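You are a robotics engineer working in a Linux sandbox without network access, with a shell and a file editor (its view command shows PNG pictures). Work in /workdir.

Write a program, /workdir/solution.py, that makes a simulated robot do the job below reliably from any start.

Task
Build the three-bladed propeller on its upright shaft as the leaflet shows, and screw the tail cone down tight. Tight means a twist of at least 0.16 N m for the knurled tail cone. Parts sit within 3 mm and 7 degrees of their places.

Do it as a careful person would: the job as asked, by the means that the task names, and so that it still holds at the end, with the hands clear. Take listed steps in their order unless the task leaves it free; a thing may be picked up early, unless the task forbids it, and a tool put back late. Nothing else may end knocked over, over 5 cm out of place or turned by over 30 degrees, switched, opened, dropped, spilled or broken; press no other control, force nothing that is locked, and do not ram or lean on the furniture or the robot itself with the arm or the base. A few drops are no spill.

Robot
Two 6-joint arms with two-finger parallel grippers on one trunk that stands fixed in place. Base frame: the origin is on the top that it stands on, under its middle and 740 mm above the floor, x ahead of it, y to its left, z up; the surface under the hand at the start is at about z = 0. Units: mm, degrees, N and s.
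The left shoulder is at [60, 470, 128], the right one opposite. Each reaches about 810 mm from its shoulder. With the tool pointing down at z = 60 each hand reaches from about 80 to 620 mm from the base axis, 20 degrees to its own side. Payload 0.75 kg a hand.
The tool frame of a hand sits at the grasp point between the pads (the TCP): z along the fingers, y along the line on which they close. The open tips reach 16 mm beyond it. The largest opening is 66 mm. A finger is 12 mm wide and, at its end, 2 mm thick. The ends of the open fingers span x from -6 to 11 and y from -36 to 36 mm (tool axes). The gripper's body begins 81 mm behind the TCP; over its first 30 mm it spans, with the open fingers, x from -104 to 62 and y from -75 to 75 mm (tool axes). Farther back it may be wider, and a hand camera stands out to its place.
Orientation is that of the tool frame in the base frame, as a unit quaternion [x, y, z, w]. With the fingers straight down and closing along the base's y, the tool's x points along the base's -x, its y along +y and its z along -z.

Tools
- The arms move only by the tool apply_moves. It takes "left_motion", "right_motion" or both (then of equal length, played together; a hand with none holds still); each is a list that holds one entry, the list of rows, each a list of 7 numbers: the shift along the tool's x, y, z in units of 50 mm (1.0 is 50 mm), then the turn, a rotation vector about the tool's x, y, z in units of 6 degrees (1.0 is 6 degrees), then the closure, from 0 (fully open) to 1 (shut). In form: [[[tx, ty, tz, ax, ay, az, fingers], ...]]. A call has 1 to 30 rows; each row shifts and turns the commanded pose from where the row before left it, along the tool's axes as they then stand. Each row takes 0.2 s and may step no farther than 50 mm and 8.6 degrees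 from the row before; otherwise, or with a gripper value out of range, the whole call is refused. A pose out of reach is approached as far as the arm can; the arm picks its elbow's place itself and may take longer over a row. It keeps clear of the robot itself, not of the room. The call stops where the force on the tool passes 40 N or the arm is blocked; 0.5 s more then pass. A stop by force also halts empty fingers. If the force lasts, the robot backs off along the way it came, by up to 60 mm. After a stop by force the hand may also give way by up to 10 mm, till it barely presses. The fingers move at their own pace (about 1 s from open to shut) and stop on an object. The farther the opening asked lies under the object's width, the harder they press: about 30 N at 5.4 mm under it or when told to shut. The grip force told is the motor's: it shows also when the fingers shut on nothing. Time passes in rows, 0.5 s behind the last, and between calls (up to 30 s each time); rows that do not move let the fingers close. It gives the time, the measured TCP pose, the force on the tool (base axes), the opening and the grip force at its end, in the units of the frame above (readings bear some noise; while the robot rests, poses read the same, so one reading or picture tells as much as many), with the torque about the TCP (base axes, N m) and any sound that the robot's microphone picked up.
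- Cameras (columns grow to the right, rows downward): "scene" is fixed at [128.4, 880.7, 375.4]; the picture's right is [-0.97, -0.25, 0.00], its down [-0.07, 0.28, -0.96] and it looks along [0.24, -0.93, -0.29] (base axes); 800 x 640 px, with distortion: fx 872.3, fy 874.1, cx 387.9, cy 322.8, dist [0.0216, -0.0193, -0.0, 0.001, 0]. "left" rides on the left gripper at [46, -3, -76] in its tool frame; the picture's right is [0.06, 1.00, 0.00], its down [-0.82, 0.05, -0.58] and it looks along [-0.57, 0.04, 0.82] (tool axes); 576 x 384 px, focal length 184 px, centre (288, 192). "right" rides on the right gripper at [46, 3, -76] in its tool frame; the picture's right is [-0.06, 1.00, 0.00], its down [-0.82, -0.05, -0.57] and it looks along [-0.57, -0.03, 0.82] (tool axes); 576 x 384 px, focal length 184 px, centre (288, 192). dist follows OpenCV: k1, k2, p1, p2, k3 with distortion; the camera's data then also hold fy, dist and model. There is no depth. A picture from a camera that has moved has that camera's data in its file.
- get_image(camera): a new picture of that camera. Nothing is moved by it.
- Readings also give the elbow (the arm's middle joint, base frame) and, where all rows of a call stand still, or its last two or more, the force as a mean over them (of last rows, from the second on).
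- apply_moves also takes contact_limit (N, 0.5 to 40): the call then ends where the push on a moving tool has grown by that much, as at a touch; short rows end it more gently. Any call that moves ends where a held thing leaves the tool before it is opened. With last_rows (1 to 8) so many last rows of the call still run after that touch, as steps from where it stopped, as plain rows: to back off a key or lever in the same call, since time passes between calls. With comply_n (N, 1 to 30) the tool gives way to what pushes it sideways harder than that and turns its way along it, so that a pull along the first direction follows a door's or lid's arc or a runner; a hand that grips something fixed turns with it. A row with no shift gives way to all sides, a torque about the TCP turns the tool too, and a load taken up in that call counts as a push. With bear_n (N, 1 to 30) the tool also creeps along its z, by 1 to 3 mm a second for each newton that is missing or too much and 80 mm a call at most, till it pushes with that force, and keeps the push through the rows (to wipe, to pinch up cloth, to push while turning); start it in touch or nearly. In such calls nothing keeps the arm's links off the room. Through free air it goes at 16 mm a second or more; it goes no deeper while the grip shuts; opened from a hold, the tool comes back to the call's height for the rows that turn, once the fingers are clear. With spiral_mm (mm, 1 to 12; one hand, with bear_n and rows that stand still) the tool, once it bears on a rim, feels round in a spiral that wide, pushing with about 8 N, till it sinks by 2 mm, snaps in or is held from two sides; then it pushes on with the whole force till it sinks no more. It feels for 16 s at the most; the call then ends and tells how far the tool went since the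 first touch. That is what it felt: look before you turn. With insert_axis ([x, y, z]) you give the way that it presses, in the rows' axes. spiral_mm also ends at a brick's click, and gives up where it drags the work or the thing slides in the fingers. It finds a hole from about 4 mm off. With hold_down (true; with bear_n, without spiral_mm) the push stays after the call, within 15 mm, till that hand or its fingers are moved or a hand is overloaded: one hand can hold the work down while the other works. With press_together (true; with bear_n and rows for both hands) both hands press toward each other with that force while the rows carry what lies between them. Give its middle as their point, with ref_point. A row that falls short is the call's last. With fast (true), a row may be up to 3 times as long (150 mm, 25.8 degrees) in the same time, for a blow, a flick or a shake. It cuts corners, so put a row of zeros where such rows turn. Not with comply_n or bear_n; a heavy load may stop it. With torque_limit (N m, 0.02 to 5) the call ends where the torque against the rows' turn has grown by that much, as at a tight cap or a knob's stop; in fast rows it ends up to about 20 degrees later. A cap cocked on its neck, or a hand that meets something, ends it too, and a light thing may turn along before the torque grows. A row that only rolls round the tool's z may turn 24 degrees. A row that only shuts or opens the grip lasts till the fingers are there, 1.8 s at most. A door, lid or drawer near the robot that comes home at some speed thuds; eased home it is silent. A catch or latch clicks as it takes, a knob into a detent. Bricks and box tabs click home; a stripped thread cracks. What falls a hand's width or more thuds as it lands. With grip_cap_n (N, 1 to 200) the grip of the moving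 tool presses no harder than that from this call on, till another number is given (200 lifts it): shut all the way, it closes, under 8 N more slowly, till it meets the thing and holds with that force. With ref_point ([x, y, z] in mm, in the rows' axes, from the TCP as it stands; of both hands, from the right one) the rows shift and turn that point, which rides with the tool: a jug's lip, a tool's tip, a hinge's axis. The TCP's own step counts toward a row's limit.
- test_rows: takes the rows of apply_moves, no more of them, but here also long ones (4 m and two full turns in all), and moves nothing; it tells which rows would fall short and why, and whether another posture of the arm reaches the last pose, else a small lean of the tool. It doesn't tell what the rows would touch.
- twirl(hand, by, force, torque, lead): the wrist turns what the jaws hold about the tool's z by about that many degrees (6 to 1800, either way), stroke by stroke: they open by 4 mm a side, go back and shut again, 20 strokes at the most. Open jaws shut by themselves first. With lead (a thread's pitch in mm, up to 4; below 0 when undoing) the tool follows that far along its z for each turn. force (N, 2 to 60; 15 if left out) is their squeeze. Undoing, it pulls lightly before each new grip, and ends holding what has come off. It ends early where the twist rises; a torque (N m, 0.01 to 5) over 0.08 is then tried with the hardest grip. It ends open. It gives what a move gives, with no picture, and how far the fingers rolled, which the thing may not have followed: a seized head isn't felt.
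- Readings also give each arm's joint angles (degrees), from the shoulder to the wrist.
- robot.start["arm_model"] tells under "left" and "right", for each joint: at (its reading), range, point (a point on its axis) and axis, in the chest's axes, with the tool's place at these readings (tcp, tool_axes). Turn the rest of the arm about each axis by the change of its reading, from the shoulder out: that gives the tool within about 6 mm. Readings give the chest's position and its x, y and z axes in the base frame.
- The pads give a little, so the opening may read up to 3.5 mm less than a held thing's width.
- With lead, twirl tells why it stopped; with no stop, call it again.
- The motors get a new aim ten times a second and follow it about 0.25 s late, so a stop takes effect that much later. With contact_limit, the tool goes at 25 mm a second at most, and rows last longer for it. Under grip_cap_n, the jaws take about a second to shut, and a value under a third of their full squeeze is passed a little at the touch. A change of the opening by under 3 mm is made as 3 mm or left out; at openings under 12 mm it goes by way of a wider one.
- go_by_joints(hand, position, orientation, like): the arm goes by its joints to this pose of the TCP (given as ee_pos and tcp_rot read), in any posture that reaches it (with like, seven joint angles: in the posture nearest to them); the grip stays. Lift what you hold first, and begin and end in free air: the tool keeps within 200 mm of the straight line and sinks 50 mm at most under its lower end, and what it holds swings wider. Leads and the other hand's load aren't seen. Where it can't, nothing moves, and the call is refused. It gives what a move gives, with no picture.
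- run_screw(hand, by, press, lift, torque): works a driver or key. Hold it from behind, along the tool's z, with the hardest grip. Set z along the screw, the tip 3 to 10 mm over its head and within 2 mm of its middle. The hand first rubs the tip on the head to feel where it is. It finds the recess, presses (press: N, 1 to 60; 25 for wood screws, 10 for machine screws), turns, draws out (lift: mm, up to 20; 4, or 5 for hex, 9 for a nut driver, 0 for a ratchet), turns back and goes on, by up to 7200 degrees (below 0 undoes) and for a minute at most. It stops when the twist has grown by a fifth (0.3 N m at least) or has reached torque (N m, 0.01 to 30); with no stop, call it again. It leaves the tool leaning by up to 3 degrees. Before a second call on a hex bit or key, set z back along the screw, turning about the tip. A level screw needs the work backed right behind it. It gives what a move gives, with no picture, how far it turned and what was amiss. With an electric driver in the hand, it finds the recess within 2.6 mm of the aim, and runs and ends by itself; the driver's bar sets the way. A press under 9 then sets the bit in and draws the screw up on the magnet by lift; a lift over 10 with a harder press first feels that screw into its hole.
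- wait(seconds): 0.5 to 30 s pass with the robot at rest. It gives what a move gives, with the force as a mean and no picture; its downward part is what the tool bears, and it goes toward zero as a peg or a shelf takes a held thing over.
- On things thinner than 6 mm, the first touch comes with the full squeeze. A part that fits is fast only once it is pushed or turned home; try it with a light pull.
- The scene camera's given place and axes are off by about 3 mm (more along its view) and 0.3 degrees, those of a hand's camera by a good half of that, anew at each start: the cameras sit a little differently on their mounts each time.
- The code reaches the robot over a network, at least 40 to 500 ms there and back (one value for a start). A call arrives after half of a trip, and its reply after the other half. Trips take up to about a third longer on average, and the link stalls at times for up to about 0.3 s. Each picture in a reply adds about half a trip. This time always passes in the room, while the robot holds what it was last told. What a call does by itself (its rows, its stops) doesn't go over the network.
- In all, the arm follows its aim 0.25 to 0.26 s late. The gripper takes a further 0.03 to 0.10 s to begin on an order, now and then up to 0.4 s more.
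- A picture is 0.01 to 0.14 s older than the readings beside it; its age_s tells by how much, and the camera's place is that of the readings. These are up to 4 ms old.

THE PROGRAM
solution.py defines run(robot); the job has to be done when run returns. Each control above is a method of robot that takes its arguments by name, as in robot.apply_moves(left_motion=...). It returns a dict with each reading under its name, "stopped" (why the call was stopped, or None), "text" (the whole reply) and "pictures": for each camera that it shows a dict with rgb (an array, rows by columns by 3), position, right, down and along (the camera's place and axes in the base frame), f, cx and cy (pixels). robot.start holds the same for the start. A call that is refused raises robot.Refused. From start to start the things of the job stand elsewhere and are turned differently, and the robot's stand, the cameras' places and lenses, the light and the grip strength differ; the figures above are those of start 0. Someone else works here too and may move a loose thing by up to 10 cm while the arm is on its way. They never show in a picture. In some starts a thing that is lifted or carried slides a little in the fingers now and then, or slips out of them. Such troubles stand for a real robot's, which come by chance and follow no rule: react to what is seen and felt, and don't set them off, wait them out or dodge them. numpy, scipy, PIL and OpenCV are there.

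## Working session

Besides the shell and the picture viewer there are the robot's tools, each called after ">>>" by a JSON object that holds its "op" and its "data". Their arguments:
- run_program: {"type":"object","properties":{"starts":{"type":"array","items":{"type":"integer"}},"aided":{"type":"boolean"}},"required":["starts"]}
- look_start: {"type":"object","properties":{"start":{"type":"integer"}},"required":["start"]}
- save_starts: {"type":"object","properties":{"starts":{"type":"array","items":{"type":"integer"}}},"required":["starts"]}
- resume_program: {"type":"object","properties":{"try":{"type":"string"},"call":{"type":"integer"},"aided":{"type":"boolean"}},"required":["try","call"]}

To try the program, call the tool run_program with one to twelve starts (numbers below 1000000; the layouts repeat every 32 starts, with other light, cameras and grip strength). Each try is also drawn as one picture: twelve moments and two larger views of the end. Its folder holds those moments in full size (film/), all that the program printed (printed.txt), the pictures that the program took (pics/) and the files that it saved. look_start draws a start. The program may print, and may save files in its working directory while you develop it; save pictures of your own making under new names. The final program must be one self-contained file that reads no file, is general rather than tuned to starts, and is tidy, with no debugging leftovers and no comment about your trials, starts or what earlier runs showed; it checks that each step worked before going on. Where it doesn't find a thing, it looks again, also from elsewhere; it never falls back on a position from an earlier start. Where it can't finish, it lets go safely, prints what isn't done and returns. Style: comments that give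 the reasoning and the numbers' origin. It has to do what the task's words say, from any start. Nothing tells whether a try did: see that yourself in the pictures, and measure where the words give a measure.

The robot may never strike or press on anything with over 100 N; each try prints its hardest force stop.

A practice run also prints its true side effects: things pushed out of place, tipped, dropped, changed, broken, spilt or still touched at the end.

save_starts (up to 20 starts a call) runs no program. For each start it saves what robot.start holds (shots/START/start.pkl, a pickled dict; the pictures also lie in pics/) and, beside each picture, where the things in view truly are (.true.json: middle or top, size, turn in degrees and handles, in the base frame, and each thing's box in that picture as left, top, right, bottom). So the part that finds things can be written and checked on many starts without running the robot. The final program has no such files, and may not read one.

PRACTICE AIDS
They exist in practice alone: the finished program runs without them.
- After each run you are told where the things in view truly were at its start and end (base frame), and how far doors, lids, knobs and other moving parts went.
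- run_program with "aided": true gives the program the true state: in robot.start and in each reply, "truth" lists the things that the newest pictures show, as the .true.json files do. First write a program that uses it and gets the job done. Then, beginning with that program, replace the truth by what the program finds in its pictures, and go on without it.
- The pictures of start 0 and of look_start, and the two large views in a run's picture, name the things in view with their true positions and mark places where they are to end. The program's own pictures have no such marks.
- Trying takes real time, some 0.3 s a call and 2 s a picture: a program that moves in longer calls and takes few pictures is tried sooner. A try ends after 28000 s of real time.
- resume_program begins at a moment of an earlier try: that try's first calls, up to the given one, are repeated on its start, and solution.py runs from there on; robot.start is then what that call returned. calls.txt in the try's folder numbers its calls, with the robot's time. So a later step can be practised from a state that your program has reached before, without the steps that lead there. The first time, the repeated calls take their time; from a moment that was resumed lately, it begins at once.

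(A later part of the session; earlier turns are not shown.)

```bash
cd /workdir && wc -l src/*.py && cat build.sh && cat dev/exp.py
```

```text
   276 src/a_geom.py
   342 src/b_vision.py
   338 src/c_arm.py
   169 src/d_bench.py
   208 src/d_plan.py
   248 src/e_job.py
   124 src/f_work.py
   375 src/g_build.py
  2080 total
#!/bin/bash
# build.sh dev|final
cd /workdir; cat src/*.py > dev/prog.py
if [ "$1" = final ]; then cp dev/prog.py solution.py; else cat > solution.py <<'F'
import sys
sys.path.insert(0,'/workdir/dev')
from harness import run
F
fi
from harness import *
class Enough(Exception): pass
N=[0]
def count(j,k,n):
    N[0]+=1
    if N[0]>5: raise Enough()
before(Builder,'recover',count)
def torque_test(j):
    part=j.bench.stack[-1];part=[p for p in j.bench.stack if p.kind=='cone'][0]
    arm,seat=j.retake(part);j.take_hold(arm,part);arm.roll(arm.joints[5]);q0=arm.joints[5]
    for i in range(14):
        arm.send([arm.aim@turn(2,1)]*4)
        log('TQ',i+1,f'lag {joints_for(arm.side,arm.aim)[5]-arm.joints[5]:.2f} moved {arm.joints[5]-q0:.2f} twist {arm.twist:.3f}',R.last['text'].split('time_s')[0],[l for l in R.last['text'].split('\n')[1:] if not l.startswith(('left','right','chest'))])
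    j.let_go(arm,5)
def main(j,R):
    try:
        j.build();print('BUILT');torque_test(j)
    except Trouble as t: print('GIVEN UP',t,j.remaining())
    except Enough: print('ENOUGH')
    j.stand_clear()
```

```bash
cd /workdir && cat src/a_geom.py src/b_vision.py
```

```text
"""Builds the three-bladed propeller on its shaft and screws the tail cone down.

The leaflet's order is: bearing (flange down), washer, dowelled hub half, three vanes,
toothed hub half (teeth between the roots), tail cone.

The arms read their pose some degrees wrong and stick in their joints, while the bores
leave only tenths of a millimetre. So everything is measured in the hand cameras by
fitting the outlines of known shapes: the board and block tell where the hand truly is,
and a part's outline tells how it lies, how it sits in the fingers and whether it is home.

Poses are 4 x 4 matrices; lengths are in mm and angles in degrees unless noted.
"""
import functools
import itertools

import cv2
import numpy as np
from scipy.spatial import ConvexHull, KDTree
from scipy.spatial.transform import Rotation

DEG = np.pi / 180


class Trouble(Exception):
    """A step cannot be done as things stand."""


# ---------------------------------------------------------------------------- geometry

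def turn(axis, angle):
    """Turn about x, y or z (0, 1, 2); an array of angles gives a stack of poses."""
    angle = np.asarray(angle, float) * DEG
    T = np.tile(np.eye(4), angle.shape + (1, 1))
    i, j = (axis + 1) % 3, (axis + 2) % 3
    T[..., i, i] = T[..., j, j] = np.cos(angle)
    T[..., j, i] = np.sin(angle)
    T[..., i, j] = -np.sin(angle)
    return T


def shift(x=0., y=0., z=0.):
    T = np.eye(4)
    T[:3, 3] = x, y, z
    return T


def frame(R, p):
    T = shift(*p)
    T[:3, :3] = R
    return T


def invert(T):
    return frame(T[:3, :3].T, -T[:3, :3].T @ T[:3, 3])


def carry(T, points):
    """The points as the pose T (or each of a stack of poses) places them."""
    points = np.asarray(points, float)
    if T.ndim == 2:
        return points @ T[:3, :3].T + T[:3, 3]
    return points @ T[..., :3, :3].swapaxes(-1, -2) + T[..., None, :3, 3]


def rotvec(R):
    return Rotation.from_matrix(R).as_rotvec() / DEG


def nudge(T, step, about=None):
    """T after a step: a shift and a rotation vector, in base axes, about a point (its own
    origin if none is given). A stack of poses takes a stack of steps."""
    about = T[..., :3, 3] if about is None else about
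    R = Rotation.from_rotvec(step[..., 3:].reshape(-1, 3) * DEG).as_matrix()
    R = R.reshape(step.shape[:-1] + (3, 3))
    moved = T.copy()
    moved[..., :3, 3] -= about
    moved[..., :3, :] = R @ moved[..., :3, :]
    moved[..., :3, 3] += about + step[..., :3]
    return moved


def gap(A, B, point=(0, 0, 0)):
    """The step that takes pose A to pose B, at a point given in their own axes."""
    return np.r_[carry(B, point) - carry(A, point), rotvec(B[:3, :3] @ A[:3, :3].T)]


def length(v):
    return np.linalg.norm(v, axis=-1)


def angle_between(a, b):
    return np.arccos(np.clip((a * b).sum(-1) / length(a) / length(b), -1, 1)) / DEG


def ramp(x, a, b):
    return np.clip((x - a) / (b - a), 0, 1)


def spread(*sigmas):
    return np.diag(np.square(np.array(sigmas, float)))


def box(xs, ys, zs):
    return np.array([[x, y, z] for x in xs for y in ys for z in zs], float)


def lathe(profile, n=36, at=(0, 0)):
    """Points of a turned shape, from its (radius, height) pairs."""
    a = np.arange(n) * 2 * np.pi / n
    return np.vstack([np.c_[at[0] + r * np.cos(a), at[1] + r * np.sin(a), np.full(n, z)]
                      for r, z in profile])


def planes_of(points):
    return np.unique(ConvexHull(points).equations.round(5), axis=0)


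# ------------------------------------------------------------------------------ shapes

class Shape:
    """A union of convex solids, with samples along the edges that can show in a picture.

    holes are rims (centre, radius, side). sheets are solids that hide and collide but
    whose own edges are no true ones; curves gives their outline. keep picks the edge
    samples that are worth matching.
    """

    def __init__(self, solids, holes=(), sheets=(), curves=(), step=1.5, keep=None):
        self.solids = [*solids, *sheets]
        self.planes = [planes_of(s) for s in self.solids]
        self.corners = np.vstack(self.solids)
        self.hull = self.corners[ConvexHull(self.corners).vertices]
        self.middle = (self.hull.min(0) + self.hull.max(0)) / 2
        rows = [row for s in solids for row in self._edge_samples(s, step)]
        for centre, radius, side in holes:
            for a in np.linspace(0, 2 * np.pi, max(12, round(9 * radius / step)), False):
                c, s = np.cos(a), np.sin(a)
                rows.append([*np.add(centre, (radius * c, radius * s, 0)), -s, c, 0,
                             0, 0, side, 0, 0, side, 1, 1])
        for curve in curves:
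            for p, t in zip(curve, np.gradient(curve, axis=0)):
                rows.append([*p, *t / length(t), 0, 0, 1, 0, 0, -1, 1, length(t) / step])
        rows = np.array(rows, float)
        if keep:
            rows = rows[keep(rows[:, :3])]
        self.point, self.tangent, self.face_a, self.face_b = np.split(rows[:, :12], 4, 1)
        self.sharp, self.weight = rows[:, 12] > 0, rows[:, 13]

    @staticmethod
    def _edge_samples(points, step):
        hull = ConvexHull(points)
        normals = hull.equations[:, :3]
        for i, (corners, neighbours) in enumerate(zip(hull.simplices, hull.neighbors)):
            for k, j in enumerate(neighbours):
                fold = normals[i] @ normals[j]
                if j < i or fold > .99999:
                    continue
                a, b = points[np.delete(corners, k)]
                span = length(b - a)
                n = max(1, round(span / step))
                for t in (np.arange(n) + .5) / n:
                    # A fold under 25 degrees is a facet of a round face, not an edge.
                    yield [*(a + t * (b - a)), *(b - a) / span, *normals[i], *normals[j],
                           fold < np.cos(25 * DEG), span / n / step]

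    def hides(self, points, eye):
        """Which points the shape hides from the eye (both in the shape's axes)."""
        rays = eye - points
        hidden = np.zeros(len(points), bool)
        for planes in self.planes:
            slope = rays @ planes[:, :3].T
            depth = points @ planes[:, :3].T + planes[:, 3] + .15  # a face hides not itself
            t = -depth / np.where(abs(slope) < 1e-9, 1e-9, slope)
            enter = np.where(slope < 0, t, -1e9).max(1)
            leave = np.where(slope >= 0, t, 1e9).min(1)
            hidden |= (enter < leave) & (leave > 0) & (enter < 1)
        return hidden

    def edges(self, eye, outline_only):
        rays = eye - self.point
        a, b = (self.face_a * rays).sum(1) > 0, (self.face_b * rays).sum(1) > 0
        shown = np.flatnonzero((a != b) | (self.sharp & a & b & (not outline_only)))
        return shown[~self.hides(self.point[shown], eye)]

    def skin(self, step=2.5):
        """Points all over the surface, about step apart, for collision tests."""
        points = []
        for solid in self.solids:
            for a, b, c in solid[ConvexHull(solid).simplices]:
                n = int(max(length(a - b), length(b - c), length(c - a)) / step * 1.5) + 1
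                i, j = np.triu_indices(n + 1)
                points.append(a + np.outer(i / n, b - a) + np.outer(1 - j / n, c - a))
        points = np.vstack(points)
        return points[np.unique((points / step).round(), axis=0, return_index=True)[1]]


def sectors(radius, half_width, bottom, top):
    """What three channels along 0, 120 and 240 degrees leave standing of a disc."""
    edge = np.arcsin(half_width / radius)
    a = np.linspace(edge, 120 * DEG - edge, 10)
    plan = [*zip(radius * np.cos(a), radius * np.sin(a)), (half_width / 3 ** .5, half_width)]
    points = [(x, y, z) for x, y in plan for z in (bottom, top)]
    return [carry(turn(2, spin), points) for spin in (0, 120, 240)]


def vane_shape():
    """Origin in the middle of the root's hole, blade along x; the same upside down."""
    edge = np.array([(8.4, 4, 4), (12, 6.5, 5.7), (18, 9.7, 8), (26, 15, 10.3),
                     (34, 19.6, 11.4), (42, 23.3, 11.7), (48, 22.7, 10.2), (54, 20.8, 8.5),
                     (60, 17.2, 6.5), (65, 12.1, 3.9), (68, 5, 1.5), (68.5, 0, 0)])
    other = edge * (1, -1, -1)
    sheets = [np.vstack([edge[i:i + 2], other[i:i + 2],
                         box(edge[i:i + 2, 0], (0,), (-1, 1) if i > 1 else (-4, 4))])
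              for i in range(len(edge) - 1)]
    t = np.arange(1, len(edge) - 1, .25) + .125
    curve = np.array([np.interp(t, np.arange(len(edge)), c) for c in edge.T]).T
    return Shape([box((-7.6, 8.4), (-8, 8), (-6.8, 6.8))], sheets=sheets,
                 holes=[((0, 0, 6.8), 2.7, 1), ((0, 0, -6.8), 2.7, -1)],
                 curves=[curve, curve * (1, -1, -1)], step=1.2)


# All sizes were measured in close-up pictures and are good to about 0.2 mm. A turned
# part has its origin in the middle of the face that goes down.
DOWEL_CIRCLE = 17
SHAPES = {
    'bearing': Shape([lathe([(16, 0), (16, 5)]), lathe([(10.9, 5), (10.9, 28)])],
                     holes=[((0, 0, 28), 4.9, 1), ((0, 0, 0), 5, -1)]),
    'washer': Shape([lathe([(16, 0), (16, 4)])],
                    holes=[((0, 0, 4), 5.8, 1), ((0, 0, 0), 5.8, -1)]),
    'dowelled half': Shape(
        [lathe([(21, 0), (26, 4.4), (26, 8)], 48), lathe([(8, 8), (8, 22)], 24),
         *sectors(26, 8.5, 8, 11),
         *(carry(turn(2, spin), lathe([(2.5, 8), (2.5, 19.4)], 16, (DOWEL_CIRCLE, 0)))
           for spin in (0, 120, 240))],
        holes=[((0, 0, 22), 4.9, 1), ((0, 0, 0), 4.9, -1)]),
    'vane': vane_shape(),
    'toothed half': Shape(
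        [lathe([(26, 10), (26, 12.2), (19.1, 20)], 48), *sectors(25.4, 8.3, 0, 10)],
        holes=[((0, 0, 20), 4.85, 1), ((0, 0, 10), 4.85, -1)]),
    'cone': Shape([lathe([(16, 0), (16, 12)]),
                   lathe([(15.5, 12), (15.2, 17), (14.2, 22), (12.2, 27), (8.8, 32), (5, 36),
                          (1.8, 38)])], holes=[((0, 0, 0), 4.1, -1)]),
}
SKINS = {kind: shape.skin() for kind, shape in SHAPES.items()}
COLOURS = {kind: 'brass' for kind in SHAPES} | {'washer': 'red', 'cone': 'steel'}

# The board with what is fixed on it; its origin is on the table, under the shaft.
BOARD_X, BOARD_Y, BOARD_TOP = (-100, 150), (-270, 270), 12
BLOCK_HALF, BLOCK_TOP, SHAFT_TOP = 55.65, 38, 115
PEGS = [(23 + 80 * i, -142) for i in (-1, 0, 1)]
RING, WASHER_POST = (40, 130), (-50, 205)
BOARD = Shape([box(BOARD_X, BOARD_Y, (0, BOARD_TOP))], step=5)
BOARD_RIM = Shape(BOARD.solids, step=5, keep=lambda p: p[:, 2] > BOARD_TOP - .1)
# Only the top of the block shows blue; its edges are rounded by 2.2 mm.
BLOCK = Shape([np.vstack([
    box((-BLOCK_HALF + dx, BLOCK_HALF - dx), (-BLOCK_HALF + dy, BLOCK_HALF - dy), (z,))
    for inset, z in ((0, BOARD_TOP), (0, 35.8), (.17, 36.65), (.65, 37.35), (1.35, 37.83),
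                     (2.2, BLOCK_TOP))
    for dx, dy in ((inset, 2.2), (2.2, inset))])], step=3,
    keep=lambda p: (p[:, 2] > 35.7) & (abs(p[:, :2]).min(1) < 52))
STEELWORK = Shape([lathe([(4.8, BLOCK_TOP), (4.8, 99)], 24),
                   lathe([(4.5, 99), (4.5, SHAFT_TOP)], 24),
                   *(lathe([(4.2, BLOCK_TOP), (4.2, 42.3)], 12, (x, y))
                     for x in (-44, 44) for y in (-44, 44))],
                  step=2, keep=lambda p: p[:, 2] > BLOCK_TOP + .1)
STANDS = Shape([*(box((x - 10.85, x + 10.85), (y - 8.9, y + 8.9), (BOARD_TOP, 24))
                  for x, y in PEGS), lathe([(17.9, BOARD_TOP), (17.9, 18.3)], 32, RING)],
               holes=[((*RING, 18.3), 8.9, 1)], step=2,
               sheets=[*(lathe([(2.5, 24), (2.5, 36)], 8, at) for at in PEGS),
                       lathe([(8, BOARD_TOP), (8, 20)], 12, WASHER_POST),
                       lathe([(4.5, 20), (4.5, 27)], 12, WASHER_POST)],
               keep=lambda p: p[:, 2] > BOARD_TOP + .1)
# The leaflet is a card 297 mm high that leans back; its top edge stands 265 mm high.
LEAFLET_TOP, LEAFLET_RUN = 265, 134


# ------------------------------------------------------------------------------ vision

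def camera_pose(picture):
    axes = np.array([picture['right'], picture['down'], picture['along']], float).T
    return frame(Rotation.from_matrix(axes).as_matrix(), picture['position'])


def sample(image, at):
    """The image at an (n, 2) or (n, m, 2) array of pixel positions; 0 outside it."""
    at = np.asarray(at, np.float32)
    values = cv2.remap(image, at.reshape(len(at), -1, 2), None, cv2.INTER_LINEAR)
    return values.reshape(at.shape[:-1] + image.shape[2:])


class View:
    """A hand camera's picture with its pose, its edges and its colour classes."""

    def __init__(self, picture, pose, gain):
        self.pose = pose
        self.focal = picture['f']
        self.centre = np.array([picture['cx'], picture['cy']]) - .5
        self.raw = picture['rgb'][:330]  # lower rows show only the gripper
        image = cv2.GaussianBlur(self.raw * np.float32(gain), (0, 0), .7)
        red, green, blue = cv2.split(image)
        self.light = image.mean(2)
        self.level = cv2.GaussianBlur(self.light, (0, 0), 3) + 30
        # Brass on wood differs more in colour than in brightness.
        channels = cv2.merge([.6 * self.light, red - blue, 1.5 * (red - green)])
        self.dx = cv2.Sobel(channels, -1, 1, 0) / 8
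        self.dy = cv2.Sobel(channels, -1, 0, 1) / 8
        self.redness = np.log((red + 8) / (green + 8))
        self.blueness = np.log((blue + 8) / (green + 8))
        self.free = np.pad(np.ones(np.subtract(self.light.shape, 6), np.uint8), 3)
        self._classes = {}

    def colour(self, name):
        """How surely each pixel has this colour, from 0 to 1.

        With the wood balanced to (redness, blueness) = (0.17, -0.3), brass is near
        (0.33, -0.73), the table (-0.16, -0.13), and steel and paper (0.04, -0.06).
        """
        if name not in self._classes:
            r, b, light, get = self.redness, self.blueness, self.light, self.colour
            self._classes[name] = np.float32({
                'blue': lambda: ramp(b - r, .3, .6),
                'green': lambda: ramp(r, 0, -.08) * ramp(b, .12, .03) * ramp(light, 25, 45),
                'wood': lambda: ramp(r, .02, .1),
                'black': lambda: ramp(light, 105, 75) * ramp(abs(b - r), .6, .4),
                'brass': lambda: ramp(b, -.38, -.5) * ramp(b + r, -.12, -.25),
                'red': lambda: ramp(r, .4, .6) * ramp(b + r, .1, .3),
                'steel': lambda: (ramp(b, -.2, -.12) * ramp(r, -.07, -.02) * ramp(r, .2, .12)
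                                  * ramp(b - r, .15, .05) * ramp(light, 60, 85)),
                'glare': lambda: ramp(self.raw[..., 1].astype(float), 225, 245),
                'not blue': lambda: 1 - get('blue'),
                'not black': lambda: 1 - get('black'),
            }[name]())
        return self._classes[name]

    def evidence(self, kind):
        """Per pixel, from -1 (not a part of this kind) to 1; glare and holes say nothing."""
        own = self.colour(COLOURS[kind])
        against = (1 - self.colour('glare')) * ramp(self.light, 25, 50)
        if COLOURS[kind] == 'steel':  # it mirrors the wood and the table
            against = against * (.3 + .7 * np.maximum(self.colour('brass'), self.colour('blue')))
        elif COLOURS[kind] == 'brass':  # sheen and dowels look grey
            against = against * (1 - self.colour('steel'))
        return np.float32((own - (1 - own) * against) * self.free)

    def grain(self):
        """Per pixel, the edges' direction as cosine and sine of twice its angle."""
        xx, yy, xy = ((a * b).sum(2) for a, b in ((self.dx, self.dx), (self.dy, self.dy),
                                                  (self.dx, self.dy)))
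        scale = self.free / (xx + yy + (.025 * self.level) ** 2)
        return cv2.GaussianBlur(cv2.merge([(yy - xx) * scale, -2 * xy * scale]), (0, 0), 1.2)

    @property
    def eye(self):
        return self.pose[:3, 3]

    def depth(self, points):
        return (points - self.eye) @ self.pose[:3, 2]

    def project(self, points):
        local = (points - self.eye) @ self.pose[:3, :3]
        return self.centre + self.focal * local[..., :2] / np.maximum(local[..., 2:], 1)

    def on_level(self, pixels, z):
        """Where the pixels' rays meet the level z."""
        flat = (np.asarray(pixels, float) - self.centre) / self.focal
        rays = flat @ self.pose[:3, :2].T + self.pose[:3, 2]
        return self.eye + rays * (z - self.eye[2]) / np.minimum(rays[..., 2:], -1e-3)

    def shows(self, points):
        return (sample(self.free, self.project(points)) > 0) & (self.depth(points) > 15)

    def silhouette(self, solids, pose, corner=(0, 0), size=None):
        mask = np.zeros(size or self.free.shape, np.uint8)
        for solid in solids:
            points = carry(pose, solid)
            if self.depth(points).min() > 1:
                pixels = np.int32((self.project(points) - corner) * 8)
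                cv2.fillConvexPoly(mask, cv2.convexHull(pixels), 1, shift=3)
        return mask

    def cover(self, solids, pose, margin=2):
        """Leaves the pixels behind these solids out of all further matching."""
        kernel = np.ones((2 * margin + 1,) * 2, np.uint8)
        self.free = self.free & (1 - cv2.dilate(self.silhouette(solids, pose), kernel))


class Target:
    """A shape that is expected in a view. sides names the colours inside and outside
    its outline, where only the outline is to be matched; blockers may hide it."""

    def __init__(self, view, shape, pose, sides=None, blockers=()):
        self.view, self.shape, self.pose, self.sides = view, shape, pose, sides
        self.blockers = blockers

    def probe(self, pose, reach):
        """Looks across each edge sample, reach pixels to either side, for picture edges."""
        view, shape = self.view, self.shape
        index = shape.edges(carry(invert(pose), view.eye), self.sides is not None)
        points = carry(pose, shape.point[index])
        shown = view.shows(points) if len(index) else np.zeros(0, bool)
        for other, other_pose in self.blockers:
            back = invert(other_pose)
            shown[shown] = ~other.hides(carry(back, points[shown]), carry(back, view.eye))
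        if not shown.any():
            return None
        index, points = index[shown], points[shown]
        local, pixels = carry(invert(view.pose), points), view.project(points)
        along = view.project(points + .1 * shape.tangent[index] @ pose[:3, :3].T) - pixels
        span = length(along) + 1e-9
        along /= span[:, None]
        across = along[:, ::-1] * (-1, 1)
        # pull: pixels across the edge for each mm that the sample moves.
        pull = np.c_[across, -(across * local[:, :2]).sum(1) / local[:, 2]]
        pull = pull * view.focal / local[:, 2:] @ view.pose[:3, :3].T
        outward = (shape.face_a[index] + shape.face_b[index]) @ pose[:3, :3].T
        sign = np.where((pull * outward).sum(1) < 0, -1, 1)[:, None]
        across, along, pull = (across * sign)[:, None], along[:, None], pull * sign
        steps = np.arange(-reach - .5, reach + .6, .5)
        line = pixels[:, None] + steps[:, None] * across
        level = sample(view.level, pixels)[:, None]
        dx, dy = sample(view.dx, line), sample(view.dy, line)
        slope = length(dx * across[..., :1] + dy * across[..., 1:]) / level
        askew = length(dx * along[..., :1] + dy * along[..., 1:]) / level
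        before, peak, after = slope[:, :-2], slope[:, 1:-1], slope[:, 2:]
        top = (peak >= before) & (peak > after)
        bend = np.minimum(before - 2 * peak + after, -1e-9)
        offset = steps[1:-1] + np.where(top, .25 * (before - after) / bend, 0)
        # A step of 2.5 % a pixel is about what grain and shading give by themselves.
        s = np.maximum(peak - 1.5 * askew[:, 1:-1], 0)
        strength = top * s * s / (s * s + .025 ** 2) * (.5 + np.minimum(s, .3) / .3)
        for name, side in zip(self.sides or (), (-2, 2)):
            strength = strength * sample(view.colour(name), line[:, 1:-1] + side * across)
        weight = shape.weight[index] * np.minimum(1, 10 * span * local[:, 2] / view.focal)
        return points, pull, weight, offset, strength


def fit(targets, about, prior, blurs=(4, 2.5, 1.5, 1, .7)):
    """Finds the one step about a point that lays all targets on the pictures' edges.

    Each edge sample is drawn to the picture edges near it, within a blur (pixels) that
    narrows in turn. prior is the step's covariance. Returns the step, the share of the
    edges that found a match, and the information that the pictures gave.
    """
    step, stiffness = np.zeros(6), np.linalg.inv(prior)
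    for blur in blurs:
        probes = [t.probe(nudge(t.pose, step, about), np.ceil(2.2 * blur)) for t in targets]
        if not any(probes):
            return step, 0., np.zeros((6, 6))
        points, pull, weight, offset, strength = map(np.concatenate,
                                                     zip(*filter(None, probes)))
        jacobian = np.c_[pull, np.cross(points - about - step[:3], pull) * DEG]
        change = np.zeros(6)
        for _ in range(4):
            miss = offset - (jacobian @ change)[:, None]
            match = strength * np.exp(-miss * miss / (2 * blur * blur))
            total = match.sum(1)
            found = weight * total / (total + .15)
            weighted = jacobian.T * found / (2 * blur) ** 2
            information = weighted @ jacobian
            force = weighted @ ((match * miss).sum(1) / (total + 1e-9))
            change += np.linalg.solve(information + stiffness,
                                      force - stiffness @ (step + change))
        turned = Rotation.from_rotvec(change[3:] * DEG) * Rotation.from_rotvec(step[3:] * DEG)
        step = np.r_[step[:3] + change[:3], turned.as_rotvec() / DEG]
    return step, found.sum() / weight.sum(), information


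def refine(views, kind, pose, prior, blurs=(4, 2.5, 1.5, 1, .7), blockers=()):
    """A part's pose after fitting it to the views, and the share of its edges matched."""
    shape = SHAPES[kind]
    about = carry(pose, shape.middle)
    targets = [Target(view, shape, pose, blockers=blockers) for view in views]
    step, share, _ = fit(targets, about, prior, blurs)
    return nudge(pose, step, about), share


def overlap(views, kind, pose):
    """How well the part's silhouette agrees with the colours in and just around it."""
    agree = total = 1e-9
    for view in views:
        inside = view.silhouette(SHAPES[kind].solids, pose) & view.free
        if inside.any():
            width = int(np.sqrt(inside.sum()) / 5) + 1
            around = cv2.dilate(inside, np.ones((2 * width + 1,) * 2, np.uint8)) > inside
            evidence = view.evidence(kind)
            agree += evidence[inside > 0].sum() - np.maximum(evidence[around], 0).sum()
            total += inside.sum()
    return agree / total if total > 1 else 0.


# The tilts in which the turned parts come to rest, free or leaning on an edge, each with
# the lead in score that it needs to be believed.
HALF_TILTS = {0: 0, 22: 0, 158: .15, 180: .1}
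TILTS = {'bearing': {0: 0, 28: 0, 103: 0, 180: .05}, 'washer': {0: 0, 22: 0},
         'dowelled half': HALF_TILTS, 'toothed half': HALF_TILTS,
         'cone': {0: 0, 90: .05, 107: 0}}
# Scores under these mean that the part is not there; an empty place gives less than 0.
CONVINCING = {kind: .55 for kind in SHAPES} | {'cone': .3}
UP = np.array([0, 0, 1.])


def attitudes(kind):
    """Families of rough ways in which a part may lie, some 15 to 30 degrees apart."""
    if kind == 'vane':
        return [turn(2, np.arange(0, 360, 15)) @ turn(1, pitch) @ turn(0, roll)
                for pitch, roll in ((9, -16), (5, 5), (0, -48), (22, -10), (-15, -25),
                                    (0, 55), (0, 95))]
    return [turn(2, np.arange(0, 360, 15 if 45 < tilt < 135 else 30 if tilt % 180 else 360))
            @ turn(1, tilt) for tilt in TILTS[kind]]


def merit(views, kind, pose, share, let_down):
    """A pose's score: near 1 for a brass part that is there, 0.5 to 0.9 for the cone."""
    tilt = angle_between(pose[:3, 2], UP)
    oddity = min((lead + .15 * ramp(abs(tilt - usual), 5, 25)
                  for usual, lead in TILTS.get(kind, {}).items()), default=0)
    afloat = abs(pose[2, 3] - let_down(kind, pose)[2, 3])
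    return share + .5 * overlap(views, kind, pose) - oddity - .2 * ramp(afloat, 2, 12)


def stencil(view, shape, pose, centre, half):
    """The shape's silhouette and the direction of its edges, to be laid over a view's
    evidence and grain. An edge counts as much as a strip of colour 9 mm wide."""
    image = np.zeros((2 * half + 1, 2 * half + 1, 3), np.float32)
    image[..., 0] = view.silhouette(shape.solids, pose, centre - half, image.shape[:2])
    index = shape.edges(carry(invert(pose), view.eye), False)
    pixels = view.project(carry(pose, shape.point[index]))
    along = view.project(carry(pose, shape.point[index] + shape.tangent[index])) - pixels
    twice = 2 * np.arctan2(along[:, 1], along[:, 0])
    weight = 9 * shape.weight[index] * length(along) * view.focal / view.depth(pose[:3, 3])
    x, y = np.int32(pixels - centre + half + .5).clip(0, 2 * half).T
    np.add.at(image[..., 1:], (y, x), weight[:, None] * np.c_[np.cos(twice), np.sin(twice)])
    return image


def recognise(views, kind, spot, let_down, reach=22):
    """The best score and pose for a part of this kind within reach of a spot.

    Stencils of all attitudes are slid over the first view, and let_down rests each pose
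    on what lies under it. The best few are then fitted to the edges in all views.
    """
    shape, view = SHAPES[kind], views[0]
    scale = view.focal / view.depth(spot)
    half = int(1.5 * scale * length(shape.hull - shape.middle).max()) + 2
    slack = int(reach * scale)
    centre = view.project(spot).round()
    scene = np.pad(np.dstack([view.evidence(kind), view.grain()]), ((400,), (400,), (0,)))
    scene = cv2.getRectSubPix(scene, (2 * (half + slack) + 1,) * 2, tuple(centre + 400))

    def guess(attitude):
        pose = let_down(kind, shift(*spot - carry(attitude, shape.middle)) @ attitude)
        middle = carry(pose, shape.middle)
        match = cv2.matchTemplate(scene, stencil(view, shape, pose, view.project(middle), half),
                                  cv2.TM_CCORR)
        _, score, _, at = cv2.minMaxLoc(match)
        for _ in range(2):
            step = view.on_level(centre + at - slack, middle[2]) - middle
            pose = let_down(kind, shift(*step) @ pose)
            middle = carry(pose, shape.middle)
        return score, pose

    def best(count, results):
        return sorted(results, key=lambda result: -result[0])[:count]

    def fitted(pose, blurs):
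        prior = spread(4, 4, 1.5, 5, 5, 12) if kind == 'cone' else spread(4, 4, 3, 12, 12, 12)
        pose, share = refine(views, kind, pose, prior, blurs)
        return merit(views, kind, pose, share, let_down), pose

    # The cone's outline is too faint for its stencil alone to tell which way it points.
    guesses = [g for family in attitudes(kind)
               for g in best(12 if kind == 'cone' else 3, map(guess, family))]
    results = []
    for _, pose in best(3, (fitted(pose, (3, 2, 1.3)) for _, pose in best(24 if kind == 'cone' else 9, guesses))):
        if 'half' in kind:  # a silhouette doesn't tell where the channels point
            pose = best(1, (fitted(pose @ turn(2, spin), (2, 1.3))
                            for spin in range(0, 120, 15)))[0][1]
        results.append(fitted(pose, (2, 1.3, 1, .7)))
    return best(1, results)[0]


def find_in_hand(view, kind, anchor, grip_point, blockers):
    """The pose of a pinched part in tool axes, the share of its edges matched, and the
    anchor for the next time. Fits start from that, lest their small errors add up.

    Between the pads the part can slide along x and z and pivot about y. All of that is
    tried against the picture's grain; the anchor moves only for a clearly better match.
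    """
    shape, grain = SHAPES[kind], view.grain()
    pads = carry(anchor, grip_point)
    slides = np.stack(np.mgrid[-8:8.1:.8, :1, -8:12.1:1.], -1).reshape(-1, 3)
    guesses = []
    for pivot in range(-60, 61, 6):
        turned = nudge(anchor, np.array([0, 0, 0, 0, pivot, 0.]), pads)
        index = shape.edges(carry(invert(turned), view.eye), False)
        points = carry(turned, shape.point[index])
        along = (view.project(carry(turned, shape.point[index] + shape.tangent[index]))
                 - view.project(points))
        twice = 2 * np.arctan2(along[:, 1], along[:, 0])
        weight = shape.weight[index] * length(along)
        found = sample(grain, view.project(points + slides[:, None]))
        scores = (found * np.c_[np.cos(twice), np.sin(twice)]).sum(-1) @ weight / weight.sum()
        guesses.append((scores.max(), shift(*slides[scores.argmax()]) @ turned))
    results = []
    for guess in [anchor] + [guess for _, guess in sorted(guesses, key=lambda g: -g[0])[:6]]:
        pose, share = refine([view], kind, guess, spread(1, .4, .8, 2, 2.5, 2),
                             (2.5, 1.5, 1, .7), blockers)
        step = gap(anchor, pose, grip_point)
        doubt = .03 + .05 * ramp(length(step[:3]), 2, 8) + .2 * ramp(length(step[3:]), 5, 40)
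        score = share + .3 * overlap([view], kind, pose)
        if guess is anchor:
            results.append((score, pose, share, anchor))
        else:
            results.append((score - doubt, pose, share,
                            nudge(anchor, step * (1, 0, 1, 0, 1, 0), pads)))
    return max(results, key=lambda result: result[0])[1:]
```

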